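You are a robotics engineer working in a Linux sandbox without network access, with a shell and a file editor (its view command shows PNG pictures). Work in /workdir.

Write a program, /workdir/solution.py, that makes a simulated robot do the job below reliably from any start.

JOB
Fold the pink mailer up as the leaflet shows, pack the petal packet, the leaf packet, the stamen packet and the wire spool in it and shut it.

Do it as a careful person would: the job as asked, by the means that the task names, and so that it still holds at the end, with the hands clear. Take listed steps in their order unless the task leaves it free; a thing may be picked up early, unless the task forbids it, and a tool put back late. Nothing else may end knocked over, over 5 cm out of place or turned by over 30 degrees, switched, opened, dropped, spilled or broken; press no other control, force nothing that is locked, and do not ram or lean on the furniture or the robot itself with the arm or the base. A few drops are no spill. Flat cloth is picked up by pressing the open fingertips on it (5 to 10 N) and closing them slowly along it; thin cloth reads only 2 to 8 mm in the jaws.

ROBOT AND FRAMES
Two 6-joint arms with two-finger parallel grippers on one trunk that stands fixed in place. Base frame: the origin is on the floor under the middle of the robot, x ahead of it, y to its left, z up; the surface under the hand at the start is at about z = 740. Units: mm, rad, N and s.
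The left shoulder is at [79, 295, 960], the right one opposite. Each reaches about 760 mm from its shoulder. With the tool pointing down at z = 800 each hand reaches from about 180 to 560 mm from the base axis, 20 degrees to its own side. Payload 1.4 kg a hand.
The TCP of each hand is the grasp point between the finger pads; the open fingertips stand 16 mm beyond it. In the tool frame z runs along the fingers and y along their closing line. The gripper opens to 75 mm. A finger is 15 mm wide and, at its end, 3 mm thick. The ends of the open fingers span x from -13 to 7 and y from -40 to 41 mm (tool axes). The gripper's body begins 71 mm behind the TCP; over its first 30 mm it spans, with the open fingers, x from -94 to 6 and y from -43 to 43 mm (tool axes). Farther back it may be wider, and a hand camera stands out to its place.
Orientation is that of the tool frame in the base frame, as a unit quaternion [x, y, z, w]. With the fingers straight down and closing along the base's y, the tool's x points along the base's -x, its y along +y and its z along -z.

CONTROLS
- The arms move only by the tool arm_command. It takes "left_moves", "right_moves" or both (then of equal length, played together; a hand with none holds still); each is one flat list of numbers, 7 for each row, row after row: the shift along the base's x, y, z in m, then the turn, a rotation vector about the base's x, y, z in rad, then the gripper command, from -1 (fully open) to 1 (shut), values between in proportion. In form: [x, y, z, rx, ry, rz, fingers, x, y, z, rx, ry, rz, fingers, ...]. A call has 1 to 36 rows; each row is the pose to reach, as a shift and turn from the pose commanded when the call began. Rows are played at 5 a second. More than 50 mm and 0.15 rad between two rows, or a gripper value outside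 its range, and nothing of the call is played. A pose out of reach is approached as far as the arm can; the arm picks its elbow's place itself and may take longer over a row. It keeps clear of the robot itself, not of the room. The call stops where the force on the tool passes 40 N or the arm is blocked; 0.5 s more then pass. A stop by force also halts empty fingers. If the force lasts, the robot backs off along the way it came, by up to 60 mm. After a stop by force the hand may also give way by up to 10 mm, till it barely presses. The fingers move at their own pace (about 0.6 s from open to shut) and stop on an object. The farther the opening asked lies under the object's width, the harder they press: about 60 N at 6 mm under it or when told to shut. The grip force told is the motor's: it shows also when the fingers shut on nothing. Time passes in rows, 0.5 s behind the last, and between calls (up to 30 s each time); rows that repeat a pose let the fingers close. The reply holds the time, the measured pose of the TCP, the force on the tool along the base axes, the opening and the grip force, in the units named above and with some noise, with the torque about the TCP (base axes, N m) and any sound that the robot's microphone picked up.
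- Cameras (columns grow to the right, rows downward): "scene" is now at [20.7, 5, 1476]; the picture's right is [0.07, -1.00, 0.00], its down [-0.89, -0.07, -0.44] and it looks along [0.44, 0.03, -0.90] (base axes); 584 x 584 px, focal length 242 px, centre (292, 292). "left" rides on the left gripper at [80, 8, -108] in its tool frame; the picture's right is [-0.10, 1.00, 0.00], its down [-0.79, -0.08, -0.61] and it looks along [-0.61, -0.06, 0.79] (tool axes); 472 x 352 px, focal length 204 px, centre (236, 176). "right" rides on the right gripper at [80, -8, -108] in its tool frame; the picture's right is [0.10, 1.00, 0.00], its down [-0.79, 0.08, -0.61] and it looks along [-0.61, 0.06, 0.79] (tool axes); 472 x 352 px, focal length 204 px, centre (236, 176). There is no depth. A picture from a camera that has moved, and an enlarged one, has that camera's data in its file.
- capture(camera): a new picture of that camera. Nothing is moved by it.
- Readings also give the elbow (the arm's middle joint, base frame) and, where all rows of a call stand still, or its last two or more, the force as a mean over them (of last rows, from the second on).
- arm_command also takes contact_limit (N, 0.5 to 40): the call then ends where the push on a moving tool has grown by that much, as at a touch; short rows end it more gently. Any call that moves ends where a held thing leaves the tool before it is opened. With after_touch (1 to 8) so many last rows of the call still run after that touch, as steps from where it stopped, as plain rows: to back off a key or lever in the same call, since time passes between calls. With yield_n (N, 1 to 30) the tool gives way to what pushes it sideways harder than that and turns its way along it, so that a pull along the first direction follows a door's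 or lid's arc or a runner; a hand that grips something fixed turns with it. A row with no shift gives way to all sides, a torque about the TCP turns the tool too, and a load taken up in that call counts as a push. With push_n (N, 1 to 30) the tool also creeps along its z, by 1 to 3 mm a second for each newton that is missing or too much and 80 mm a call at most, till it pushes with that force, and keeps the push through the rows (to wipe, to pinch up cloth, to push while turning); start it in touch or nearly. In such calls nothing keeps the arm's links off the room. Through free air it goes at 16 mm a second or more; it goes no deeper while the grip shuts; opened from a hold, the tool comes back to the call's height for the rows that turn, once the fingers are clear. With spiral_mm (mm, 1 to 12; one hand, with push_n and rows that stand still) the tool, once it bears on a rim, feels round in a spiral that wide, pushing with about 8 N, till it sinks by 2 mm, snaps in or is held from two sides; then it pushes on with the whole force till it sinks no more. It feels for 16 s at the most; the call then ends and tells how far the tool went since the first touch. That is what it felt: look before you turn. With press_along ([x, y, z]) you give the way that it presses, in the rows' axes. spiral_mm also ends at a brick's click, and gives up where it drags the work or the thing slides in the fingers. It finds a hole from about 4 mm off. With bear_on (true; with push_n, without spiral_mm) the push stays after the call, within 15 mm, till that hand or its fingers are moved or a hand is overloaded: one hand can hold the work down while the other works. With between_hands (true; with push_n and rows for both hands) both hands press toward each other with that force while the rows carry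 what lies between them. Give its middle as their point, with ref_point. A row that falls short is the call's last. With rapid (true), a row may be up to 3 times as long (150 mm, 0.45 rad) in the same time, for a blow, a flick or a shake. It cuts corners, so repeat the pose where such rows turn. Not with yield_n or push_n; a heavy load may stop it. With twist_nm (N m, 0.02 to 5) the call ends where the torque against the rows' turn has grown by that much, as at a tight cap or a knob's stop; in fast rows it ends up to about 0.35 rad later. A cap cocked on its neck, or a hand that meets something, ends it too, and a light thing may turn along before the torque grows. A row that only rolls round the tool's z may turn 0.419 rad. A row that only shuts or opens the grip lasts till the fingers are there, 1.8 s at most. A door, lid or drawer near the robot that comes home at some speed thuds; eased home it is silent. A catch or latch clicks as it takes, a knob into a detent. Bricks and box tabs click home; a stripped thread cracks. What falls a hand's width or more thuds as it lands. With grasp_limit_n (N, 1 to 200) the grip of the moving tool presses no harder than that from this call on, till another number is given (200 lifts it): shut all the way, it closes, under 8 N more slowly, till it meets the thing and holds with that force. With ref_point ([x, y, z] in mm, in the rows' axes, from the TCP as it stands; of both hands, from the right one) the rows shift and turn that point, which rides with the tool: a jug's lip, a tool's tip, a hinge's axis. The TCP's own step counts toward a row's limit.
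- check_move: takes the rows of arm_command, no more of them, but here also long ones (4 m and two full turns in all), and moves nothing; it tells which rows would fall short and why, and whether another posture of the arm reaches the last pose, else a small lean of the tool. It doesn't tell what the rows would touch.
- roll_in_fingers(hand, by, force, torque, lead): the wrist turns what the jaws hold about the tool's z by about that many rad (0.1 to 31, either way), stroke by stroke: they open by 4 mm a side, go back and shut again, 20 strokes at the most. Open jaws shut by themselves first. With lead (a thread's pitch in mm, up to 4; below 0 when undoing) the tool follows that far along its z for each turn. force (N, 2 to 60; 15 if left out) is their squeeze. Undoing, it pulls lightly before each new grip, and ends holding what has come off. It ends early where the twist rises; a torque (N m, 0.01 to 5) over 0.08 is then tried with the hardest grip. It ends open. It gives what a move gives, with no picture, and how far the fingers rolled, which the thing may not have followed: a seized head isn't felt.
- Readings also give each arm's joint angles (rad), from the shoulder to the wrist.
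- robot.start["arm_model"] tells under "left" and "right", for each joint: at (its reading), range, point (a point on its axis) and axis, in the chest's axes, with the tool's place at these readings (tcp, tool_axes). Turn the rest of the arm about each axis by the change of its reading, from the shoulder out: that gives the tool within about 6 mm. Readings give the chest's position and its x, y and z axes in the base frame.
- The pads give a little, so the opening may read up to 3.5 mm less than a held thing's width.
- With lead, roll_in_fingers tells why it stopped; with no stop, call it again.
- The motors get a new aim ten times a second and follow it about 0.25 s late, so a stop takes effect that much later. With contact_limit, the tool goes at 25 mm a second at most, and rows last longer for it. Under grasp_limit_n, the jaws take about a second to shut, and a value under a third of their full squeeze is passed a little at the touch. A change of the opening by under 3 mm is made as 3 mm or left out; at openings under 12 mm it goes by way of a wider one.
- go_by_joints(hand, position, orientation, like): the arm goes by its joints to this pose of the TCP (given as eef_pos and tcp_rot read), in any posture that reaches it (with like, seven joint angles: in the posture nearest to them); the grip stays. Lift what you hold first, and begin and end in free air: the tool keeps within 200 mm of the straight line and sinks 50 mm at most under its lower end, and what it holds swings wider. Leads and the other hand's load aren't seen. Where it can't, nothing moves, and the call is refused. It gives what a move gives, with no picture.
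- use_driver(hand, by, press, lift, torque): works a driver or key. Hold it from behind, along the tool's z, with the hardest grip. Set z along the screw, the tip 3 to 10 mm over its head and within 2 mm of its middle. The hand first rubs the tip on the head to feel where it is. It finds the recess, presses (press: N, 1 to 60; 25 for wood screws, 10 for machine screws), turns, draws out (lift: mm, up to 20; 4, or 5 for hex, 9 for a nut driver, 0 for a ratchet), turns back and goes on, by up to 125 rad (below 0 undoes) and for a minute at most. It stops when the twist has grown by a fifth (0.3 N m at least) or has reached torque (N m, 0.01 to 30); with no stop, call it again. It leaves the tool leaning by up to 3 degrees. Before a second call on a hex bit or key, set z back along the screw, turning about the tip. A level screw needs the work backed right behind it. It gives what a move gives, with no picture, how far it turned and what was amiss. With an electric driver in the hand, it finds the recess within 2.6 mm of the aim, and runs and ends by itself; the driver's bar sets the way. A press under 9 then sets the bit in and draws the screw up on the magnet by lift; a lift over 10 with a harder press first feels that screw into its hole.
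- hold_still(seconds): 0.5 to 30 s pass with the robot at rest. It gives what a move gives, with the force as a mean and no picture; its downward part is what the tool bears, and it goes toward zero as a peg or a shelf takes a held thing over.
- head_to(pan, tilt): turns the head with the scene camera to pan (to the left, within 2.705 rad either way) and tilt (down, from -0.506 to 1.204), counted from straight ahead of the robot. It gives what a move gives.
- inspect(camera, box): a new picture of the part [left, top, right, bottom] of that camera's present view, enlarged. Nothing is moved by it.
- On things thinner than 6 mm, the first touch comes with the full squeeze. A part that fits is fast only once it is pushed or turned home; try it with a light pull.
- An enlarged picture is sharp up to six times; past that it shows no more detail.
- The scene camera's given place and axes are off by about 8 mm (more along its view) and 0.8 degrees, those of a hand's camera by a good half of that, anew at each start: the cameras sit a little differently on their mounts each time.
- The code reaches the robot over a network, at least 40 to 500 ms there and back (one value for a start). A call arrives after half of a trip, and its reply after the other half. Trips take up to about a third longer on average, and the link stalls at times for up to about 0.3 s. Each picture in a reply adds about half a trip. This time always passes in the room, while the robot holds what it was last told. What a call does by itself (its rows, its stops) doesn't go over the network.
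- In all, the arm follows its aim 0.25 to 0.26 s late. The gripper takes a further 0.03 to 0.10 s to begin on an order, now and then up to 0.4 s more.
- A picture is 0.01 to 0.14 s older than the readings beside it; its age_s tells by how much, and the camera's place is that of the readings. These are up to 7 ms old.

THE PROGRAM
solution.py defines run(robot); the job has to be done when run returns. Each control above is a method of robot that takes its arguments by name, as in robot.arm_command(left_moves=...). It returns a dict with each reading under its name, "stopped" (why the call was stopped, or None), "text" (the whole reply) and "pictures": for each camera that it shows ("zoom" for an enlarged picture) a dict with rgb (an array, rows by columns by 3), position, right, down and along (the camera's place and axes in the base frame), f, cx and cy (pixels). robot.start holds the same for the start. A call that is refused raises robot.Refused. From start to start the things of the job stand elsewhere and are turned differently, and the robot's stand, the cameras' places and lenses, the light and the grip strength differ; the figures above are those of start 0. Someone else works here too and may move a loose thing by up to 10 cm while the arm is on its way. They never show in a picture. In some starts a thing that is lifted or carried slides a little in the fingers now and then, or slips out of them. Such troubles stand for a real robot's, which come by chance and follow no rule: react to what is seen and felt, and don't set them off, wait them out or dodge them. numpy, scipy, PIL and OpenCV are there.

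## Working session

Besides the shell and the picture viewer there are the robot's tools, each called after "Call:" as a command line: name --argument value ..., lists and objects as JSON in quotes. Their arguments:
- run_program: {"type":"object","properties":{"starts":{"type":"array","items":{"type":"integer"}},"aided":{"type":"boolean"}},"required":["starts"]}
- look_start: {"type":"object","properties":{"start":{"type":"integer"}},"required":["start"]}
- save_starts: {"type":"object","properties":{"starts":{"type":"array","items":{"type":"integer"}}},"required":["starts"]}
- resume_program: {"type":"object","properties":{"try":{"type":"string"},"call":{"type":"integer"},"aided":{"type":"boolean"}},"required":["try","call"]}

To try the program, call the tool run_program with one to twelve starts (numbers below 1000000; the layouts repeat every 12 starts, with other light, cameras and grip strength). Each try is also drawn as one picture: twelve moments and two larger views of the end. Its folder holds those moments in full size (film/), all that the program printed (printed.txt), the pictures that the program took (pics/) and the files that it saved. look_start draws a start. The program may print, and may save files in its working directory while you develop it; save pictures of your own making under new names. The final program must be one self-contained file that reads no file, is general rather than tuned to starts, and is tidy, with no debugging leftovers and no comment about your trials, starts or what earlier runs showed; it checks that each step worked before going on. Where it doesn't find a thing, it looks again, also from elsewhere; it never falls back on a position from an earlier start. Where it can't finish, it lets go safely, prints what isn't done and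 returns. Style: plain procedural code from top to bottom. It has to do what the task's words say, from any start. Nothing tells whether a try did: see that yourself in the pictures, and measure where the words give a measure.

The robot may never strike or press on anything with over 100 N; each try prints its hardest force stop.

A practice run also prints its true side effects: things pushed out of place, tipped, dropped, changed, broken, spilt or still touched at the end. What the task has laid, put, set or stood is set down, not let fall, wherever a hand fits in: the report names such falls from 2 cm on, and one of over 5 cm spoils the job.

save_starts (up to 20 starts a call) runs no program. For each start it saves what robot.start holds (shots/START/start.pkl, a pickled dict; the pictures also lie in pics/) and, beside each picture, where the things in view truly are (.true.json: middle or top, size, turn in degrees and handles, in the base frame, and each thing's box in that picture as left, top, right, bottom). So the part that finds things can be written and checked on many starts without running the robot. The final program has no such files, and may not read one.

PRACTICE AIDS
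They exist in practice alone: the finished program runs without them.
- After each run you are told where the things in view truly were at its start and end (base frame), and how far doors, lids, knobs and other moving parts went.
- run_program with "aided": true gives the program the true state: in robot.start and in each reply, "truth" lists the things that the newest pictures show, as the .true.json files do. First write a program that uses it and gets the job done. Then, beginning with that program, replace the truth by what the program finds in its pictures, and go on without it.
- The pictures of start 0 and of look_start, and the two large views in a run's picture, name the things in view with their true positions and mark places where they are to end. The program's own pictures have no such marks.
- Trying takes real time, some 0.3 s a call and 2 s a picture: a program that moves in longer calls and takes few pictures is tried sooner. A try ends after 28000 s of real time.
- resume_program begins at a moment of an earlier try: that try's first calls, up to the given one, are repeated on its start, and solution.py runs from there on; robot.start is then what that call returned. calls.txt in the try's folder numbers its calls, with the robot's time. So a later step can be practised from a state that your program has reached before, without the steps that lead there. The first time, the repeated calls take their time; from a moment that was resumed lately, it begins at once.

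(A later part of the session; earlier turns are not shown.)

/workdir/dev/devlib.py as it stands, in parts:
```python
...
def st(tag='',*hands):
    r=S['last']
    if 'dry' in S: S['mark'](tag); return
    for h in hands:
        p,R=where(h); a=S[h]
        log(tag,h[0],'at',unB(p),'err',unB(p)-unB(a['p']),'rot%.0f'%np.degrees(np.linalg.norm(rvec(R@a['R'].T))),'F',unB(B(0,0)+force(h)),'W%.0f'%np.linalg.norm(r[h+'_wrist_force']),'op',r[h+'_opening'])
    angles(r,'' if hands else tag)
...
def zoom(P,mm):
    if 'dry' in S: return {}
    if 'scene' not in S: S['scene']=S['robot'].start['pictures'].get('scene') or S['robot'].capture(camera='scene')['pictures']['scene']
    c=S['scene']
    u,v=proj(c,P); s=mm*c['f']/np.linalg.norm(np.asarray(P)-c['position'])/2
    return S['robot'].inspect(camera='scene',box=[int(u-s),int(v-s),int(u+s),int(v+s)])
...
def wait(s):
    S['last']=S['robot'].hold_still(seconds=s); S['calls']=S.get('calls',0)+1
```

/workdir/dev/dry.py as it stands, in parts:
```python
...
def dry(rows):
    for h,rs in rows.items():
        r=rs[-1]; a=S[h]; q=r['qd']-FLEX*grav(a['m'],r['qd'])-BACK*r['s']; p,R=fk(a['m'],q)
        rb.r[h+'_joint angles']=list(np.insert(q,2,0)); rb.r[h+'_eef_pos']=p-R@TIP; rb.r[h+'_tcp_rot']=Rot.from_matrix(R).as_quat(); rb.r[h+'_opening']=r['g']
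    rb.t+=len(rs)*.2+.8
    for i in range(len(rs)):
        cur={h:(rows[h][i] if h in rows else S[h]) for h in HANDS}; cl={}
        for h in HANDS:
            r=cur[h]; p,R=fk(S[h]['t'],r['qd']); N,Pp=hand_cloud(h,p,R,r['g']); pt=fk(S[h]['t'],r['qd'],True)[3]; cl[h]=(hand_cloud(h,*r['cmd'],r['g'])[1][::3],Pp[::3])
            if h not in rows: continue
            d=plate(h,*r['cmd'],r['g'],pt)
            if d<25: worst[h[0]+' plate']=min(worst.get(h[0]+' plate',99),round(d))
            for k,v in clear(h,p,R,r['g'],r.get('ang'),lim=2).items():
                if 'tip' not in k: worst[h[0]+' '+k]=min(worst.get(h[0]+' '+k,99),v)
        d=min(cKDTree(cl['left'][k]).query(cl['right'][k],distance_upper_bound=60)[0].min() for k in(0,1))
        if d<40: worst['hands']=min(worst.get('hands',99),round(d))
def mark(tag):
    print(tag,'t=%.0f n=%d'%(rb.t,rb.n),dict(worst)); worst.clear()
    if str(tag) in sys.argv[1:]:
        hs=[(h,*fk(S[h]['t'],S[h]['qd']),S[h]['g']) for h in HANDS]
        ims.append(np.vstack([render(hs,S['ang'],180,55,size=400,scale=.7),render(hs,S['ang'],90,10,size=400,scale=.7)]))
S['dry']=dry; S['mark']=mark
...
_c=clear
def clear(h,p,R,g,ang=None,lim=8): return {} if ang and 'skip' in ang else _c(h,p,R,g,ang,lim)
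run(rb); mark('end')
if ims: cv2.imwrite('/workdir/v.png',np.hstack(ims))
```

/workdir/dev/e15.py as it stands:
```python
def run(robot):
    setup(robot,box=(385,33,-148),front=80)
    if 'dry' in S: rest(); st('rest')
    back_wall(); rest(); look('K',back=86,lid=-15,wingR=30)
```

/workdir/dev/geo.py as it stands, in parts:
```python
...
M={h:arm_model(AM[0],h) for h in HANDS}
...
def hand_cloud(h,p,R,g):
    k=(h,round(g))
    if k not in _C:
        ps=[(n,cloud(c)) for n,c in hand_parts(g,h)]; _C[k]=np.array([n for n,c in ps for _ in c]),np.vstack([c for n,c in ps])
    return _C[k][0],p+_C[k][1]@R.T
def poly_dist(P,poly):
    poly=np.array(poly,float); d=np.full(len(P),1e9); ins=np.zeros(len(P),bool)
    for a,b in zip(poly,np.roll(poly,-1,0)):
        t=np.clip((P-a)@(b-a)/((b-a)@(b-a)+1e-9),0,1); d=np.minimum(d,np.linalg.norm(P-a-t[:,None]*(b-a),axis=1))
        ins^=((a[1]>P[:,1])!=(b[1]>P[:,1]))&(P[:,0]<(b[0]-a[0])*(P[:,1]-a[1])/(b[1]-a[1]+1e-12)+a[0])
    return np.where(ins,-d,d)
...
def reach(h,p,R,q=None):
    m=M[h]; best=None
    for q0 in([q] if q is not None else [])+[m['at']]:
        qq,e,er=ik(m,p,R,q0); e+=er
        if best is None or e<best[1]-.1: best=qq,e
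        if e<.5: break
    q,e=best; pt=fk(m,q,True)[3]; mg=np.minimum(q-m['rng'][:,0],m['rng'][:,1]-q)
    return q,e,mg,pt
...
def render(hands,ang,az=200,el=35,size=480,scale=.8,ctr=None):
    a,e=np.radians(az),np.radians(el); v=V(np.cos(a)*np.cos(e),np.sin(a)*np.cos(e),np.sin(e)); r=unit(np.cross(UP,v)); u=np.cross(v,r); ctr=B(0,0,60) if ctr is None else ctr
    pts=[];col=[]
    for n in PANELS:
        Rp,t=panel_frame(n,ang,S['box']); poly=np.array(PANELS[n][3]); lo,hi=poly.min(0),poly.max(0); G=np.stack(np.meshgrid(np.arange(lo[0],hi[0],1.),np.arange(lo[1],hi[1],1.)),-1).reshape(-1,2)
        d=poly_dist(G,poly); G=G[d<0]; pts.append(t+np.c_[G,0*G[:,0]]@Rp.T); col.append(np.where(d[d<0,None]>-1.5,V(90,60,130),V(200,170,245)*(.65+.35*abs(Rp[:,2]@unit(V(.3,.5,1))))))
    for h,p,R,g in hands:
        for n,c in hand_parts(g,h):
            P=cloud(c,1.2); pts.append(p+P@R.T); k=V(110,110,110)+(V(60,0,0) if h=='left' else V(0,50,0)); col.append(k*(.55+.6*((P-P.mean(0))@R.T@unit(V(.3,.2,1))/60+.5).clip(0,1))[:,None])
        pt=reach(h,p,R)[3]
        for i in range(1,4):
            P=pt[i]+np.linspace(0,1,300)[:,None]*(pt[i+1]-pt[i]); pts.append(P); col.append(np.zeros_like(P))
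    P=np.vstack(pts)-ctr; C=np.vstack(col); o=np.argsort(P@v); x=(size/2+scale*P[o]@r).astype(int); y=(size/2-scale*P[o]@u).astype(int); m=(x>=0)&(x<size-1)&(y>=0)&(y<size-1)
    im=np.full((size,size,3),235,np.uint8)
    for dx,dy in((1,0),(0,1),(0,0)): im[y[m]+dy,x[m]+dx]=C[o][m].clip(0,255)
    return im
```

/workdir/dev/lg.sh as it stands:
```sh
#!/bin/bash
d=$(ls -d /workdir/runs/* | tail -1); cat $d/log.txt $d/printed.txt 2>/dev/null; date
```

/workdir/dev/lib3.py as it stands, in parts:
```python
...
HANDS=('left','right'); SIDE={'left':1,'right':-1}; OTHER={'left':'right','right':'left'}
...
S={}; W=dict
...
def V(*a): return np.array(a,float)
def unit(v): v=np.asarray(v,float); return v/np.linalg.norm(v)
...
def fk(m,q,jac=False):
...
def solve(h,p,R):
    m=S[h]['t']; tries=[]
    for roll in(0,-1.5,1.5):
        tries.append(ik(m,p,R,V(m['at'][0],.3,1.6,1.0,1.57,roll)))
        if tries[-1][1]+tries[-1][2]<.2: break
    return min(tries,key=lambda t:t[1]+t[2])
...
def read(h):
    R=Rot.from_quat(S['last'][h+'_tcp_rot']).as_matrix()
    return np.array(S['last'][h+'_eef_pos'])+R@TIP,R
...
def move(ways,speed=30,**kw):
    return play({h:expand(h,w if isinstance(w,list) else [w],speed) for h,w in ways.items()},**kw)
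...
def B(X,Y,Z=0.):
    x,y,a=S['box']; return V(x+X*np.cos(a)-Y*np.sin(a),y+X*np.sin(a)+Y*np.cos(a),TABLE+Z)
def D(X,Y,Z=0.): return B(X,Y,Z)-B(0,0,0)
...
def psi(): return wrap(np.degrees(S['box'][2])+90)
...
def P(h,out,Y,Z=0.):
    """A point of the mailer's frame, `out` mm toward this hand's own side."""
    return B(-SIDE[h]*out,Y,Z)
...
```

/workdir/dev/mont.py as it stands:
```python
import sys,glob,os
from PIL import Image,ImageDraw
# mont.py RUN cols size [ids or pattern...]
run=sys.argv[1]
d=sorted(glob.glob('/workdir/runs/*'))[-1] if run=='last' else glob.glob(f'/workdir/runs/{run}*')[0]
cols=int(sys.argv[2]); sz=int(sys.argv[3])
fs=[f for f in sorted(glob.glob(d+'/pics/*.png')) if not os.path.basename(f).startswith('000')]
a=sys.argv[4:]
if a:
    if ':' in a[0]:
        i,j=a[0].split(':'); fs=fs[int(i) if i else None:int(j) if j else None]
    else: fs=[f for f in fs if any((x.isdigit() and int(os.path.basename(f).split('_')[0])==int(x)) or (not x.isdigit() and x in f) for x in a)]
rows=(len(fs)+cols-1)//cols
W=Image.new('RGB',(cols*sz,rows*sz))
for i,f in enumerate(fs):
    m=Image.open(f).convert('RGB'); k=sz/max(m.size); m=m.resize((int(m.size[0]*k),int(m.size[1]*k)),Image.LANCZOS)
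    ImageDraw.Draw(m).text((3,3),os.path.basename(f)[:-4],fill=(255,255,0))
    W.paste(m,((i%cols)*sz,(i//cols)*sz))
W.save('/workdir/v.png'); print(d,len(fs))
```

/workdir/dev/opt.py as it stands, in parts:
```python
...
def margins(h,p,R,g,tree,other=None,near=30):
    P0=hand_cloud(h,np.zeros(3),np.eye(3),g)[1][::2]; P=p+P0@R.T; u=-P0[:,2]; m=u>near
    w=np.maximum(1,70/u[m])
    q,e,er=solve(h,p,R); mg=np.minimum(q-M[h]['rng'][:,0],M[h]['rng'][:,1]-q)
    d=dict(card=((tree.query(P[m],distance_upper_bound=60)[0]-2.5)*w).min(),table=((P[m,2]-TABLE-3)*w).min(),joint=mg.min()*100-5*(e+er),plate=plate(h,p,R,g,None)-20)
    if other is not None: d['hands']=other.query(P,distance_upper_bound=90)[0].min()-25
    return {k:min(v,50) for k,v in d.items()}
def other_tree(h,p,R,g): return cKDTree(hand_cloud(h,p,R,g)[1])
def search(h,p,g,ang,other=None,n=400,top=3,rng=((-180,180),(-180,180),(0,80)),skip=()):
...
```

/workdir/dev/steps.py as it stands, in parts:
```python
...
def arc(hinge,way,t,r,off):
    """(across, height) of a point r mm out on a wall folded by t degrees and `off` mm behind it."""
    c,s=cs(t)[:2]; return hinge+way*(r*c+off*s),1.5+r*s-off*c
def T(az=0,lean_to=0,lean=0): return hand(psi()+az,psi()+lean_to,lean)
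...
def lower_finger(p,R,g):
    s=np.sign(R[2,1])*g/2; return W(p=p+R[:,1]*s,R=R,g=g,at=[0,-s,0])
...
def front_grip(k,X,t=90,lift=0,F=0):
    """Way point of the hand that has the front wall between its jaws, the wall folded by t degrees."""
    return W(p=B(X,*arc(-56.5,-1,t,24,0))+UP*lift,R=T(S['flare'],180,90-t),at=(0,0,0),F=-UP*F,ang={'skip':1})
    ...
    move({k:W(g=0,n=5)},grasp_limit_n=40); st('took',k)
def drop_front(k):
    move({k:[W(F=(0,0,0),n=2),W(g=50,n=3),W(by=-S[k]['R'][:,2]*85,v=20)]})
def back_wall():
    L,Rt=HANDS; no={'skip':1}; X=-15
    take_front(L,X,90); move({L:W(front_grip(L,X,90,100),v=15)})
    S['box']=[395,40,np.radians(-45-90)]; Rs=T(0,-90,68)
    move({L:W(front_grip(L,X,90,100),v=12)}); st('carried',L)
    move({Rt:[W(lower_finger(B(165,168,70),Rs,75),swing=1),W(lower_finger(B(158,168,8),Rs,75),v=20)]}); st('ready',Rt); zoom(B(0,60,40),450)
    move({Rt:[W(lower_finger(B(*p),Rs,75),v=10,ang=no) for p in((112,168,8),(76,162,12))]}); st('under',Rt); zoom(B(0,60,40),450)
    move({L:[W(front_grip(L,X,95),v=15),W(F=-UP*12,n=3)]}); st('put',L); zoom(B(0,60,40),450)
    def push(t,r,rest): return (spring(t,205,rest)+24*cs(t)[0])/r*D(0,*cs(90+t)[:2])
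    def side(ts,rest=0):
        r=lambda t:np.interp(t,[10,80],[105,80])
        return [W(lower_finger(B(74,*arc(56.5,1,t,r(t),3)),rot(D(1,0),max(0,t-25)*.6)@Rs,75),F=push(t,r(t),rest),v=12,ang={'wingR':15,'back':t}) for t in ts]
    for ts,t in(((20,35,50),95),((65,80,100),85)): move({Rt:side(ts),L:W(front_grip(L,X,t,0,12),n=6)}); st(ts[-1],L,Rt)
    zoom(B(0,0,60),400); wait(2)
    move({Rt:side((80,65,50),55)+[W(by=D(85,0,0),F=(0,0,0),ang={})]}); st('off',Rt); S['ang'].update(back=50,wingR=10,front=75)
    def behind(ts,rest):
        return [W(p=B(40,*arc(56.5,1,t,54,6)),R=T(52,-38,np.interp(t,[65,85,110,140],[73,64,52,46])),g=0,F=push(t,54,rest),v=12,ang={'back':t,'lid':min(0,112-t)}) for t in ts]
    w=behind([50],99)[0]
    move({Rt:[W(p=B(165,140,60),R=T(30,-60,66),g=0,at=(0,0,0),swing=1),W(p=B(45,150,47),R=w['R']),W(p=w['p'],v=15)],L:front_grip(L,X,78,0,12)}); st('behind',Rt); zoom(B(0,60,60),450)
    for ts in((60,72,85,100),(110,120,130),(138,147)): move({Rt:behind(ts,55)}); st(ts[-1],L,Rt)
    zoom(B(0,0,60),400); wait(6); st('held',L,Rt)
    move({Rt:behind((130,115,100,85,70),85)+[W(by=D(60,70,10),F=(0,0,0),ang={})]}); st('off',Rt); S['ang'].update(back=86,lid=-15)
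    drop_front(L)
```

Call:
resume_program --try "021_start0" --call 72 --aided true

```text
start 0: the program ran to its end; ended at 243 s after 29 calls; force stops 0; side effects: none; picture: runs/022_start0/film.png
truly, at the start (base frame, mm): pink mailer middle [365.0, 81.0, 741.0], turned -89.0 degrees; petal packet middle [385.0, 404.0, 749.0], turned -99.0 degrees; pink mailer inside top [369.0, 81.0, 743.0], turned -89.0 degrees; leaf packet middle [489.0, 312.0, 748.0], turned 140.0 degrees; stamen packet middle [276.0, -341.0, 748.0], turned 123.0 degrees; wire spool middle [445.0, -329.0, 748.0], turned -89.0 degrees; pink mailer left outer wall middle [362.0, 211.0, 741.0], turned to -0.0 degrees (shut 90.0, open 0.0); pink mailer left wall top middle [361.0, 246.0, 741.0], turned to 0.0 degrees (shut 90.0, open 0.0); pink mailer left front ear middle [276.0, 199.0, 741.0], turned to -0.0 degrees (shut 90.0, open 0.0); pink mailer left inner wall middle [361.0, 280.0, 741.0], turned to 0.0 degrees (shut 90.0, open 0.0); pink mailer left back ear middle [449.0, 203.0, 741.0], turned to 0.0 degrees (shut 90.0, open 0.0); pink mailer right front ear middle [282.0, -41.0, 741.0], turned to -0.0 degrees (shut 90.0, open 0.0); pink mailer front wall middle [278.0, 79.0, 741.0], turned to 0.0 degrees (shut 90.0, open 0.0); pink mailer right wall top middle [369.0, -84.0, 741.0], turned to 0.0 degrees (shut 90.0, open 0.0); pink mailer right outer wall middle [368.0, -49.0, 741.0], turned to -0.0 degrees (shut 90.0, open 0.0); pink mailer right inner wall middle [370.0, -118.0, 741.0], turned to 0.0 degrees (shut 90.0, open 0.0)
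truly, at the end (base frame, mm): pink mailer middle [391.0, 55.0, 742.0], turned -135.0 degrees; petal packet middle [385.0, 404.0, 749.0], turned -99.0 degrees; pink mailer inside top [393.0, 52.0, 743.0], turned -135.0 degrees; leaf packet middle [489.0, 312.0, 748.0], turned 140.0 degrees; stamen packet middle [276.0, -341.0, 748.0], turned 123.0 degrees; wire spool middle [445.0, -329.0, 748.0], turned -89.0 degrees; pink mailer left front ear middle [432.0, 183.0, 771.0], turned to -1.0 degrees (shut 90.0, open 0.0); pink mailer front wall middle [347.0, 99.0, 772.0], turned to 79.7 degrees (shut 90.0, open 0.0); pink mailer right lid wing middle [435.0, -147.0, 743.0], turned to 4.6 degrees (shut 90.0, open 0.0); pink mailer right back ear middle [366.0, -91.0, 742.0], turned to -0.0 degrees (shut 90.0, open 0.0); pink mailer right inner wall middle [249.0, -85.0, 742.0], turned to -0.0 degrees (shut 90.0, open 0.0); pink mailer left outer wall middle [483.0, 146.0, 742.0], turned to 0.2 degrees (shut 90.0, open 0.0); pink mailer left wall top middle [508.0, 171.0, 742.0], turned to -0.0 degrees (shut 90.0, open 0.0); pink mailer left inner wall middle [532.0, 195.0, 742.0], turned to -0.0 degrees (shut 90.0, open 0.0); pink mailer right wall top middle [273.0, -61.0, 742.0], turned to 0.0 degrees (shut 90.0, open 0.0); pink mailer right outer wall middle [298.0, -37.0, 742.0], turned to 0.2 degrees (shut 90.0, open 0.0)
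truly, parts that move: pink mailer left outer wall turns from 90 (shut) to 0 (open) degrees: -0 at the start, -0 to 2.1 on the way, 0.2 at the end; pink mailer left wall top turns from 90 (shut) to 0 (open) degrees: 0 at the start, 0 to 0 on the way, -0 at the end; pink mailer left front ear turns from 90 (shut) to 0 (open) degrees: -0 at the start, -2.9 to 0.1 on the way, -1 at the end; pink mailer left inner wall turns from 90 (shut) to 0 (open) degrees: 0 at the start, 0 to 0 on the way, -0 at the end; pink mailer left back ear turns from 90 (shut) to 0 (open) degrees: 0 at the start, 0 to 0.2 on the way, 0.2 at the end; pink mailer right front ear turns from 90 (shut) to 0 (open) degrees: -0 at the start, -2.9 to 0.1 on the way, -1.5 at the end; pink mailer front wall turns from 90 (shut) to 0 (open) degrees: 0 at the start, 0 to 136 on the way, 79.7 at the end; pink mailer right wall top turns from 90 (shut) to 0 (open) degrees: 0 at the start, 0 to 0.1 on the way, 0 at the end
```

```bash
cd /workdir; dev/lg.sh | grep -v '^ *$'; python3 dev/mont.py last 4 400 zoom
```

```text
took l at [-14.9 -57.9  22.9] err [ 0.1  1.1 -2.5] rot0 F [-0.1 -0.4  0.4] W4 op 2.2
     front=84 [([386.0, 33.0, 741.0], -147.0, 0)]
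carried l at [-15.6 -57.4 123.4] err [-0.6 -0.9 -2.1] rot1 F [0.1 0.1 0.7] W5 op 2.2
     front=72 [([393.0, 44.0, 825.0], -135.0, 19)]
ready r at [142.7 169.4  42.1] err [-1.2  1.4 -0.7] rot0 F [1.1 0.1 0.9] W3 op 75.0
     lid=2 [([394.0, 44.0, 825.0], -135.0, 19)]
under r at [ 61.5 162.5  45.5] err [-0.4  0.5 -1.3] rot1 F [ 1.1 -0.   0.8] W4 op 75.0
     front=75 wingR=2 [([401.0, 51.0, 826.0], -133.0, 16)]
put l at [-18.2 -56.2  21.1] err [-3.2 -1.8 -4.3] rot1 F [  0.4   0.3 -13.1] W13 op 2.2
     front=102 wingR=4 [([398.0, 44.0, 748.0], -134.0, 7)]
50 l at [-18.  -56.7  21.2] err [-3.  -2.3 -4.3] rot1 F [  0.4   0.4 -13.1] W14 op 2.2
50 r at [ 61.  103.2 102.6] err [ 1.  -4.9 -0.1] rot1 F [-1.3 -0.4  0.1] W4 op 75.0
     front=121 back=2 frontearL=-2 outerL=2 frontearR=-2 outerR=2 [([394.0, 48.0, 765.0], -134.0, 25)]
100 l at [-22.  -72.7  21.2] err [ -7.  -14.1  -4.2] rot3 F [  1.8   1.4 -16. ] W11 op 2.2
100 r at [ 61.3  51.3 118.2] err [ 1.3 30.3 12.8] rot7 F [-2.7 -7.  -3.4] W13 op 75.0
     front=117 wingR=16 back=10 lid=5 [([383.0, 61.0, 770.0], -136.0, 31)]
off r at [147.4 106.3 101.1] err [ 2.4 -1.8 -1.5] rot0 F [-0.8  0.  -0.1] W4 op 75.0
     front=87 outerL=0 wingR=5 back=0 outerR=0 [([391.0, 55.0, 742.0], -136.0, 0)]
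behind r at [42.5 94.4 35.3] err [ 2.5 -1.4 -3.7] rot1 F [-0.1 -0.   0.1] W6 op 0.0
     front=80 lid=0 [([391.0, 55.0, 742.0], -135.0, 0)]
100 l at [-21.3 -74.8  20.7] err [ -6.3 -13.3  -4.3] rot3 F [  1.7   1.6 -15.3] W10 op 2.2
100 r at [47.6 38.6 54.1] err [  7.6 -14.4  -1.7] rot4 F [-0.1 -0.3 -0.8] W5 op 0.0
130 l at [-21.3 -74.8  20.7] err [ -6.3 -13.3  -4.3] rot3 F [  1.7   1.6 -15.3] W10 op 2.2
130 r at [53.4 12.9 34.9] err [ 13.4 -13.4 -11.8] rot4 F [0.3 0.3 0.1] W4 op 0.0
147 l at [-21.5 -74.4  20.7] err [ -6.5 -12.9  -4.3] rot2 F [  1.7   1.6 -15.2] W9 op 2.2
147 r at [52.7  9.1 24.9] err [ 12.7  -5.4 -11. ] rot3 F [-1.  -1.1 -1.4] W2 op 0.0
held l at [-21.4 -74.8  20.5] err [ -6.4 -13.3  -4.5] rot3 F [  1.7   1.5 -15.1] W11 op 2.2
held r at [53.   8.1 23.3] err [ 13.   -6.4 -12.7] rot3 F [-0.6 -0.7 -1. ] W2 op 0.0
off r at [ 97.4 150.4  62.5] err [-2.6 -0.2  2.3] rot0 F [1.5 0.3 0.6] W6 op 0.0
    LOOK K call 19 t=0  
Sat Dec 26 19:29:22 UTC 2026
/workdir/runs/022_start0 8
```

View /workdir/v.png

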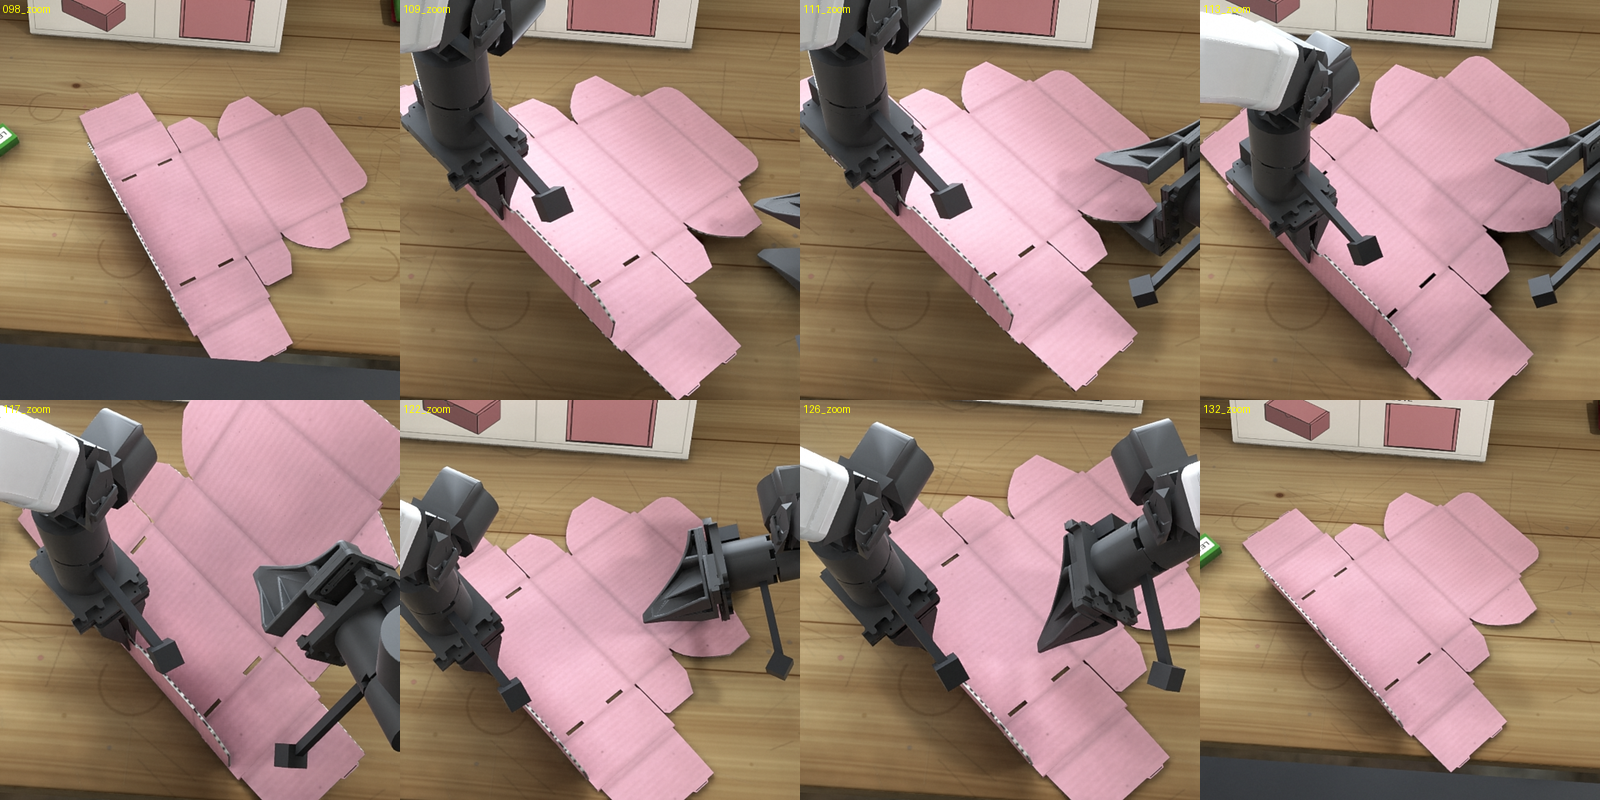

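```bash
cd /workdir/dev; python3 - <<'E'
s=open('steps.py').read()
s=s.replace("def drop_front(k):",'''def straddle(k,X):
    """Let go of the front wall and pin the floor with the inner finger."""
    R=T(S['flare'],0,1); inner=np.sign(R[:,1]@D(0,1))
    move({k:[W(g=56,F=(0,0,0),n=4),W(p=B(X,-56,8),R=R,v=8),W(by=-UP*5,n=2),W(F=-UP*16,at=[0,inner*29,0],n=4)]}); st('hold',k)
def drop_front(k):''')
s=s.replace("move({L:[W(front_grip(L,X,95),v=15),W(F=-UP*12,n=3)]}); st('put',L);","move({L:W(front_grip(L,X,90),v=15)}); st('put',L); straddle(L,X);")
s=s.replace("for ts,t in(((20,35,50),95),((65,80,100),85)): move({Rt:side(ts),L:W(front_grip(L,X,t,0,12),n=6)});","for ts in((20,35,50),(65,80,100)): move({Rt:side(ts)});")
s=s.replace(",L:front_grip(L,X,78,0,12)})","})").replace("W(g=50,n=3)","W(g=56,n=3)")
s=s.replace("zoom(B(0,60,40),450)\n    move({Rt:[W(lower_finger(B(*p)","\n    move({Rt:[W(lower_finger(B(*p)").replace("st('under',Rt); zoom(B(0,60,40),450)","st('under',Rt)").replace("(158,168,8)","(158,165,6)").replace("((112,168,8),(76,162,12))","((112,165,6),(76,160,8))").replace("90,100","90,110")
open('steps.py','w').write(s)
E
./mk.sh lib3.py cal_const.py card.py devlib.py steps.py e15.py; python3 dry.py
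```

```text
rest t=3 n=1 {}
took t=9 n=3 {'l front/fing': -17}
carried t=13 n=5 {}
ready t=19 n=6 {}
under t=22 n=7 {}
put t=25 n=8 {}
hold t=29 n=9 {}
50 t=32 n=10 {'r wingR/fing': -25, 'r wingR/body': 1}
100 t=36 n=11 {'r wingR/body': -5, 'r wingR/fing': -18, 'hands': 22}
off t=43 n=12 {'hands': 37, 'r wingR/body': -3, 'r wingR/fing': -20}
behind t=49 n=13 {'r lid/body': -23, 'r wingR/body': -10}
100 t=52 n=14 {'r lid/body': -3}
130 t=55 n=15 {}
147 t=57 n=16 {}
held t=63 n=16 {}
off t=69 n=17 {}
end t=76 n=19 {}
```

Call:
resume_program --try "021_start0" --call 72 --aided true

```text
start 0: the program ran to its end; ended at 246 s after 28 calls; force stops 0; side effects: none; picture: runs/023_start0/film.png
truly, at the start (base frame, mm): pink mailer middle [365.0, 81.0, 741.0], turned -89.0 degrees; petal packet middle [385.0, 404.0, 749.0], turned -99.0 degrees; pink mailer inside top [369.0, 81.0, 743.0], turned -89.0 degrees; leaf packet middle [489.0, 312.0, 748.0], turned 140.0 degrees; stamen packet middle [276.0, -341.0, 748.0], turned 123.0 degrees; wire spool middle [445.0, -329.0, 748.0], turned -89.0 degrees; pink mailer left outer wall middle [362.0, 211.0, 741.0], turned to -0.0 degrees (shut 90.0, open 0.0); pink mailer left wall top middle [361.0, 246.0, 741.0], turned to 0.0 degrees (shut 90.0, open 0.0); pink mailer left front ear middle [276.0, 199.0, 741.0], turned to -0.0 degrees (shut 90.0, open 0.0); pink mailer left inner wall middle [361.0, 280.0, 741.0], turned to 0.0 degrees (shut 90.0, open 0.0); pink mailer left back ear middle [449.0, 203.0, 741.0], turned to 0.0 degrees (shut 90.0, open 0.0); pink mailer right front ear middle [282.0, -41.0, 741.0], turned to -0.0 degrees (shut 90.0, open 0.0); pink mailer front wall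 middle [278.0, 79.0, 741.0], turned to 0.0 degrees (shut 90.0, open 0.0); pink mailer right wall top middle [369.0, -84.0, 741.0], turned to 0.0 degrees (shut 90.0, open 0.0); pink mailer right outer wall middle [368.0, -49.0, 741.0], turned to -0.0 degrees (shut 90.0, open 0.0); pink mailer right inner wall middle [370.0, -118.0, 741.0], turned to 0.0 degrees (shut 90.0, open 0.0)
truly, at the end (base frame, mm): pink mailer middle [397.0, 48.0, 741.0], turned -134.0 degrees; petal packet middle [385.0, 404.0, 749.0], turned -99.0 degrees; pink mailer inside top [400.0, 45.0, 743.0], turned -134.0 degrees; leaf packet middle [489.0, 312.0, 748.0], turned 140.0 degrees; stamen packet middle [276.0, -341.0, 748.0], turned 123.0 degrees; wire spool middle [445.0, -329.0, 748.0], turned -89.0 degrees; pink mailer right lid wing middle [414.0, -121.0, 835.0], turned to 6.8 degrees (shut 90.0, open 0.0); pink mailer left front ear middle [435.0, 177.0, 771.0], turned to -1.1 degrees (shut 90.0, open 0.0); pink mailer front wall middle [352.0, 91.0, 772.0], turned to 79.8 degrees (shut 90.0, open 0.0); pink mailer right back ear middle [368.0, -91.0, 765.0], turned to 0.3 degrees (shut 90.0, open 0.0); pink mailer right inner wall middle [259.0, -96.0, 742.0], turned to -0.0 degrees (shut 90.0, open 0.0); pink mailer right wall top middle [283.0, -71.0, 742.0], turned to 0.0 degrees (shut 90.0, open 0.0); pink mailer left outer wall middle [487.0, 141.0, 742.0], turned to 0.7 degrees (shut 90.0, open 0.0); pink mailer left wall top middle [511.0, 167.0, 742.0], turned to 0.4 degrees (shut 90.0, open 0.0); pink mailer left inner wall middle [535.0, 191.0, 743.0], turned to 0.2 degrees (shut 90.0, open 0.0); pink mailer right outer wall middle [307.0, -46.0, 742.0], turned to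 0.4 degrees (shut 90.0, open 0.0)
truly, parts that move: pink mailer left outer wall turns from 90 (shut) to 0 (open) degrees: -0 at the start, -0 to 0.8 on the way, 0.7 at the end; pink mailer left wall top turns from 90 (shut) to 0 (open) degrees: 0 at the start, 0 to 0.4 on the way, 0.4 at the end; pink mailer left front ear turns from 90 (shut) to 0 (open) degrees: -0 at the start, -1.2 to -0 on the way, -1.1 at the end; pink mailer left inner wall turns from 90 (shut) to 0 (open) degrees: 0 at the start, 0 to 0.2 on the way, 0.2 at the end; pink mailer left back ear turns from 90 (shut) to 0 (open) degrees: 0 at the start, 0 to 0.2 on the way, 0.2 at the end; pink mailer right front ear turns from 90 (shut) to 0 (open) degrees: -0 at the start, -1.2 to -0 on the way, -1.1 at the end; pink mailer front wall turns from 90 (shut) to 0 (open) degrees: 0 at the start, 0 to 97 on the way, 79.8 at the end; pink mailer right wall top turns from 90 (shut) to 0 (open) degrees: 0 at the start, 0 to 0 on the way, 0 at the end
```

```bash
cd /workdir; dev/lg.sh | grep -v '^ *$'; python3 dev/mont.py last 3 400 zoom
```

```text
took l at [-14.9 -57.9  22.9] err [ 0.1  1.1 -2.5] rot0 F [-0.1 -0.4  0.4] W4 op 2.2
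     front=84 [([386.0, 33.0, 741.0], -147.0, 0)]
carried l at [-15.6 -58.3 133.2] err [-0.6 -1.8 -2.3] rot1 F [0.1 0.3 0.7] W5 op 2.2
     front=70 [([392.0, 44.0, 833.0], -135.0, 20)]
ready r at [143.1 166.5  40.2] err [-0.8  1.5 -0.6] rot0 F [ 0.2 -0.1  0.1] W4 op 75.0
      [([393.0, 44.0, 833.0], -135.0, 20)]
under r at [ 61.3 161.3  41.5] err [-0.6  1.3 -1.3] rot1 F [ 1.6 -0.2  0.7] W4 op 75.0
     front=72 wingR=2 [([399.0, 49.0, 833.0], -133.0, 19)]
put l at [-18.9 -59.2  25.8] err [-3.9 -2.7  0.3] rot2 F [ 0.8  0.6 -0.4] W4 op 2.2
     front=97 wingR=4 outerR=2 [([397.0, 48.0, 750.0], -133.0, 6)]
hold l at [-18.7 -56.4   1.2] err [-3.7 -0.4 -1.8] rot1 F [  0.2  -1.7 -16.9] W21 op 56.3
     front=80 wingR=12 lid=2 back=8 outerR=0 [([398.0, 47.0, 741.0], -134.0, 0)]
50 l at [-18.3 -56.3   1.3] err [-3.3 -0.3 -1.7] rot1 F [  0.2  -1.7 -17. ] W22 op 56.3
50 r at [ 64.  115.8  97.9] err [ 4.   7.7 -4.8] rot2 F [-3.  -2.6  0.4] W6 op 75.0
     wingR=19 lid=6 back=44 
100 l at [-18.9 -56.9   0.6] err [-3.9 -0.9 -2.4] rot1 F [  0.3  -1.7 -17.2] W22 op 56.3
100 r at [ 61.4  30.2 107.1] err [1.4 9.2 1.7] rot2 F [ 0.3 -3.7  0.3] W7 op 75.0
     wingR=16 lid=-2 back=93 
off r at [145.6 107.5 100.5] err [ 0.6 -0.7 -2.1] rot0 F [ 1.7 -0.1  0.3] W3 op 75.0
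     wingR=7 back=46 
behind r at [42.6 95.7 33.7] err [ 2.6 -0.1 -5.4] rot1 F [-1.4 -0.2  0.3] W6 op 0.0
     lid=1 
100 l at [-18.4 -56.7   0.7] err [-3.4 -0.7 -2.3] rot1 F [  0.3  -1.7 -17.3] W22 op 56.3
100 r at [42.  55.3 51.9] err [ 2.   2.2 -3.8] rot1 F [-0.4 -4.1 -0.8] W8 op 0.0
     back=94 lid=-2 
130 l at [-18.4 -56.7   0.7] err [-3.4 -0.7 -2.3] rot1 F [  0.3  -1.7 -17.3] W23 op 56.3
130 r at [34.  51.1 41.5] err [-6.  24.7 -5.3] rot5 F [-0.9 -8.7 -4.5] W10 op 0.0
     back=98 lid=-9 
147 l at [-18.4 -56.7   0.7] err [-3.4 -0.7 -2.3] rot1 F [  0.3  -1.7 -17.3] W22 op 56.3
147 r at [29.5 51.7 29.6] err [-10.5  37.3  -6.4] rot8 F [-1.2 -9.9 -5.3] W12 op 0.0
      [([397.0, 47.0, 741.0], -134.0, 0)]
held l at [-18.4 -56.7   0.7] err [-3.4 -0.7 -2.3] rot1 F [  0.3  -1.7 -17.3] W22 op 56.3
held r at [29.1 51.8 29.7] err [-10.9  37.4  -6.2] rot8 F [-1.1 -9.9 -5.3] W12 op 0.0
      [([397.0, 48.0, 741.0], -134.0, 0)]
off r at [ 98.4 151.4  62.1] err [-1.6  0.8  2. ] rot1 F [ 0.7 -0.2  0. ] W5 op 0.0
     lid=-1 back=52 
    LOOK K call 20 t=0  
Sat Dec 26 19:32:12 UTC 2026
/workdir/runs/023_start0 6
```

View /workdir/v.png

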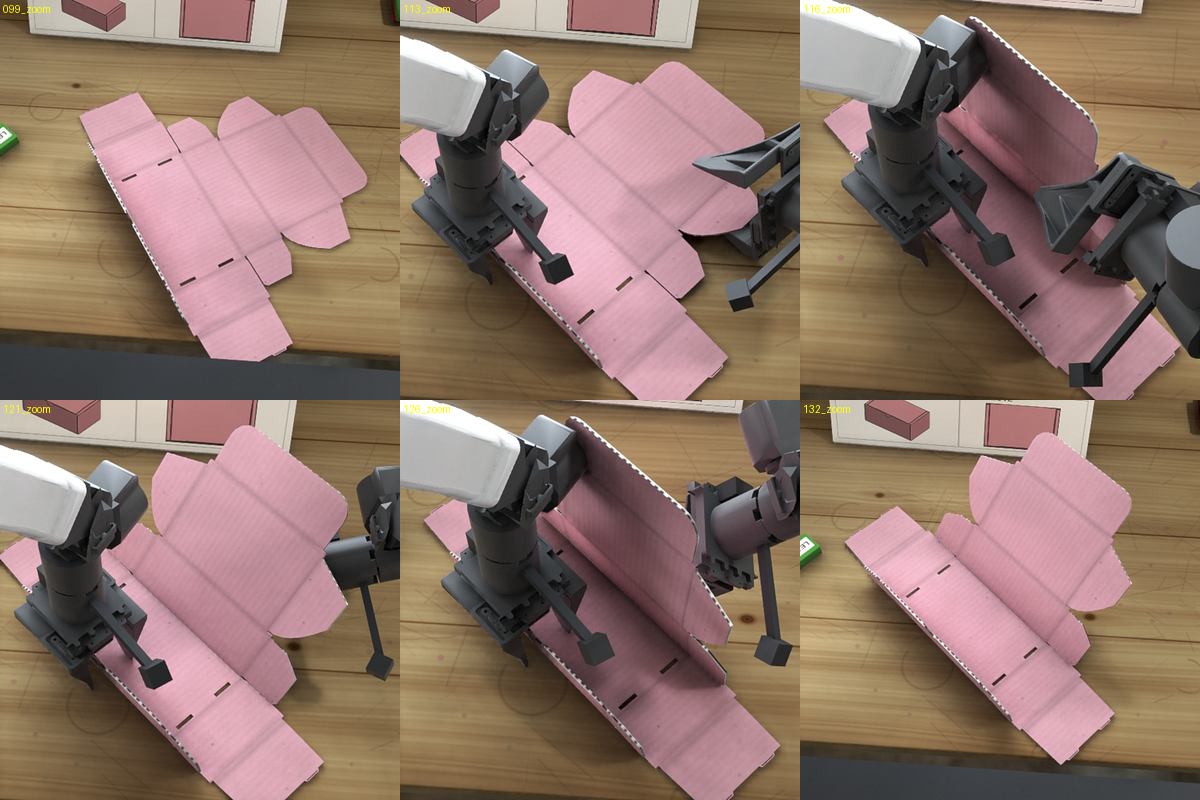

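```bash
cd /workdir/dev
python3 - <<'E'
s=open('geo.py').read()
s=s.replace("def poly_dist(",'''def tube(a,b,r,step=9):
    d=unit(b-a); u=unit(np.cross(d,V(.3,.5,.81))); v=np.cross(d,u); th=np.linspace(0,6.283,int(6.283*r/step),endpoint=False); ring=np.outer(np.cos(th),u)+np.outer(np.sin(th),v)
    return np.vstack([a+(b-a)*t+ring*r for t in np.linspace(0,1,int(np.linalg.norm(b-a)/step)+2)]+[e+ring*r*k for e in(a,b) for k in(.35,.7)])
def arm_cloud(m,q,step=9):
    p,R,J,pt=fk(m,q,True); ax=J[3:].T; d=ax[4]*np.sign(ax[4]@(pt[4]-pt[5]))
    return np.vstack([tube(pt[4]-d*5,pt[4]+d*58,32,step),tube(pt[3]-ax[3]*45,pt[3]+ax[3]*45,34,step),tube(pt[3],pt[2],36,step*2),tube(pt[3],pt[4]+d*20,25,step)])
def poly_dist(''')
s=s.replace("def clear(h,p,R,g,ang=None,lim=8):\n    N,P=hand_cloud(h,p,R,g); out={}","def clear(h,p,R,g,ang=None,lim=8,q=None):\n    N,P=hand_cloud(h,p,R,g); out={}\n    if q is not None: A=arm_cloud(S[h]['t'],q,6); N=np.r_[N,['arm']*len(A)]; P=np.vstack([P,A])")
s=s.replace("        pt=reach(h,p,R)[3]\n","        q,_,_,pt=reach(h,p,R); P=arm_cloud(M[h],q,3); pts.append(P); col.append(P*0+(V(150,110,110) if h=='left' else V(110,150,110))*(.8+.4*np.sin(P[:,2:]/25)))\n")
open('geo.py','w').write(s)
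s=open('dry.py').read()
s=s.replace("cl[h]=(hand_cloud(h,*r['cmd'],r['g'])[1][::3],Pp[::3])","cl[h]=(np.vstack([hand_cloud(h,*r['cmd'],r['g'])[1][::3],arm_cloud(S[h]['m'],r['qc'],14)]),np.vstack([Pp[::3],arm_cloud(S[h]['t'],r['qd'],14)]))")
s=s.replace("r.get('ang'),lim=2)","r.get('ang',S.get('rowang')),lim=2,q=r['qd'])").replace("def clear(h,p,R,g,ang=None,lim=8): return {} if ang and 'skip' in ang else _c(h,p,R,g,ang,lim)","def clear(h,p,R,g,ang=None,lim=8,q=None): return {} if ang and 'skip' in ang else _c(h,p,R,g,ang,lim,q)")
s=s.replace("if h not in rows: continue\n","if h not in rows and 'rowang' not in S: continue\n").replace("for h in HANDS}; cl={}","for h in HANDS}; cl={}; S.pop('rowang',0)\n        for h in rows:\n            if 'ang' in rows[h][i]: S['rowang']=rows[h][i]['ang']")
s=s.replace("r.get('ang',S.get('rowang'))","S.get('rowang')")
s=s.replace("ims.append(np.vstack([render(hs,S['ang'],180,55,size=400,scale=.7),render(hs,S['ang'],90,10,size=400,scale=.7)]))","a=S.get('rowang') or S['ang']; ims.append(np.vstack([render(hs,a,180,55,size=380,scale=.65),render(hs,a,psi()+270,8,size=380,scale=.65)]))")
open('dry.py','w').write(s)
s=open('opt.py').read()
s=s.replace("    d=dict(card=","    A=arm_cloud(M[h],q,14)\n    d=dict(arm=tree.query(A,distance_upper_bound=60)[0].min()-3,card=").replace("d['hands']=other.query(P,","d['hands']=other.query(np.vstack([P,A]),")
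s=s.replace("return cKDTree(hand_cloud(h,p,R,g)[1])","return cKDTree(np.vstack([hand_cloud(h,p,R,g)[1],arm_cloud(M[h],solve(h,p,R)[0])]))")
open('opt.py','w').write(s)
s=open('steps.py').read()
i=s.index("    def behind(ts,rest):")
s=s[:i]+'''    drop_front(L)
    def behind(ts,rest):
        return [W(p=B(35,*arc(56.5,1,t,54,5)),R=T(52,-38,np.interp(t,[65,85,110,140],[73,64,52,44])),g=0,F=push(t,54,rest),v=12,ang={'back':t,'lid':min(0,142-t)}) for t in ts]
    w=behind([48],99)[0]; stop=T(90,180,48)
    move({Rt:[W(p=B(165,140,60),R=T(30,-60,66),g=0,at=(0,0,0),swing=1),W(p=B(45,150,47),R=w['R']),W(p=w['p'],v=15)],
          L:[W(p=B(35,-100,70),R=stop,g=0,at=(0,0,0),swing=1),W(p=B(35,-65,12),v=15),W(by=-UP*9,n=3),W(F=-UP*5,n=2)]},grasp_limit_n=200); st('behind',L,Rt); zoom(B(0,60,60),450)
    for ts in((60,72,85,100),(110,120,130),(140,153)): move({Rt:behind(ts,47)}); st(ts[-1],L,Rt)
    zoom(B(0,0,60),400); wait(6); st('held',L,Rt)
    move({Rt:behind((135,120,105,90,75),88)+[W(by=D(60,70,10),F=(0,0,0),ang={})]}); st('off',Rt); S['ang'].update(back=88)
    move({L:[W(F=(0,0,0),n=2),W(by=D(0,-40,70))]})
'''
open('steps.py','w').write(s)
E
./mk.sh lib3.py cal_const.py card.py devlib.py steps.py e15.py; python3 dry.py 153
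```

```text
rest t=3 n=1 {}
took t=9 n=3 {'l front/fing': -17}
carried t=13 n=5 {}
ready t=19 n=6 {}
under t=22 n=7 {}
put t=25 n=8 {}
hold t=29 n=9 {}
50 t=32 n=10 {'r wingR/fing': -25, 'r wingR/body': 1}
100 t=36 n=11 {'r wingR/body': -5, 'r wingR/fing': -18, 'hands': 22, 'l lid/arm': -16, 'l tuck/arm': -26, 'l wingL/arm': -7}
off t=43 n=12 {'hands': 37, 'r wingR/body': -3, 'r wingR/fing': -20}
behind t=52 n=14 {'l plate': 10, 'r lid/body': -25, 'r wingR/body': -6}
100 t=56 n=15 {'l plate': 10, 'r lid/body': -8}
130 t=59 n=16 {'l plate': 10}
153 t=60 n=17 {'l plate': 10, 'l lid/body': -1, 'l tuck/body': -26}
held t=66 n=17 {}
off t=72 n=18 {'l plate': 10}
end t=79 n=20 {'l plate': 6}
```

```bash
cd /workdir/dev; sed -i 's/stop=T(90,180,48)/stop=T(90,195,47)/; s/B(35,-100,70)/B(15,-85,80)/; s/B(35,-65,12)/B(15,-65,12)/; s/W(p=B(35,\*arc(56.5,1,t,54,5))/W(p=B(20,*arc(56.5,1,t,54,5))/; s/W(by=D(0,-40,70))\]})$/W(by=D(0,-20,80))]})/; s/for ts in((20,35,50),(65,80,100)): move({Rt:side/for ts in((20,35,50),(65,80,97)): move({Rt:side/' steps.py; ./mk.sh lib3.py cal_const.py card.py devlib.py steps.py e15.py; python3 dry.py | tail -8;  sed -i 's/stop=T(90,195,47)/stop=T(-90,180,47)/' steps.py; ./mk.sh lib3.py cal_const.py card.py devlib.py steps.py e15.py; python3 dry.py | tail -8
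```

```text
off t=43 n=12 {'r wingR/body': -3, 'r wingR/fing': -20}
behind t=52 n=14 {'l plate': 13, 'r lid/body': -32}
100 t=56 n=15 {'l plate': 13, 'r lid/body': -23}
130 t=58 n=16 {'l plate': 13}
153 t=60 n=17 {'l plate': 13, 'l lid/body': -8, 'l tuck/body': -28}
held t=66 n=17 {}
off t=72 n=18 {'l plate': 13}
end t=78 n=20 {'l plate': 15}
off t=43 n=12 {'r wingR/fing': -20, 'r wingR/body': -3}
behind t=56 n=15 {'r lid/body': -32, 'l plate': 0}
100 t=59 n=16 {'l plate': 0, 'r lid/body': -23}
130 t=62 n=17 {'l plate': 0}
153 t=64 n=18 {'l plate': 0, 'l lid/body': -2, 'l tuck/body': -25}
held t=70 n=18 {}
off t=76 n=19 {'l plate': 0}
end t=83 n=21 {'l plate': 2}
```

```bash
cd /workdir/dev; sed -i 's/stop=T(-90,180,47)/stop=T(65,155,47)/; s/B(15,-85,80)/B(30,-85,80)/; s/B(15,-65,12)/B(30,-65,12)/; s/W(p=B(20,\*arc(56.5,1,t,54,5))/W(p=B(35,*arc(56.5,1,t,54,5))/' steps.py; ./mk.sh lib3.py cal_const.py card.py devlib.py steps.py e15.py; python3 dry.py | tail -8
```

```text
off t=43 n=12 {'r wingR/body': -3, 'r wingR/fing': -20}
behind t=52 n=14 {'l front/fing': -22, 'l front/body': 1, 'r lid/body': -25, 'r wingR/body': -6}
100 t=56 n=15 {'l front/body': 1, 'l front/fing': -20, 'r lid/body': -8}
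130 t=58 n=16 {'l front/body': 1, 'l front/fing': -20, 'l tuck/arm': -7}
153 t=60 n=17 {'l front/body': 1, 'l front/fing': -20, 'l lid/body': -31, 'l tuck/body': -25, 'l tuck/arm': -12, 'l lid/wrist': -6, 'l tuck/wrist': -24}
held t=66 n=17 {}
off t=72 n=18 {'l front/body': 1, 'l front/fing': -20, 'l lid/body': -24, 'l tuck/arm': -11}
end t=77 n=20 {'l front/body': 1, 'l front/fing': -20}
```

```bash
cd /workdir/dev; sed -i 's/stop=T(65,155,47)/stop=T(92,168,48)/; s/S\[.box.\]=\[395,40/S["box"]=[410,45/' steps.py; ./mk.sh lib3.py cal_const.py card.py devlib.py steps.py e15.py; python3 dry.py | tail -8
```

```text
off t=43 n=12 {'r wingR/fing': -20, 'r wingR/body': -3}
behind t=52 n=14 {'r lid/body': -25, 'r wingR/body': -6, 'l table/body': -2}
100 t=56 n=15 {'l table/body': -2, 'r lid/body': -8}
130 t=58 n=16 {'l table/body': -2}
153 t=60 n=17 {'l tuck/arm': -1, 'l table/body': -2, 'l lid/body': -7, 'l tuck/body': -25}
held t=66 n=17 {}
off t=72 n=18 {'l tuck/arm': -1, 'l table/body': -2}
end t=78 n=20 {'l table/body': -2}
```

```bash
cd /workdir/dev; sed -i 's/stop=T(92,168,48)/stop=T(90,174,46)/' steps.py; ./mk.sh lib3.py cal_const.py card.py devlib.py steps.py e15.py; python3 dry.py | tail -8
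```

```text
off t=43 n=12 {'r wingR/body': -3, 'r wingR/fing': -20}
behind t=52 n=14 {'r lid/body': -25, 'r wingR/body': -6}
100 t=56 n=15 {'r lid/body': -8}
130 t=58 n=16 {}
153 t=60 n=17 {'l lid/body': -11, 'l tuck/body': -24}
held t=66 n=17 {}
off t=72 n=18 {}
end t=78 n=20 {}
```

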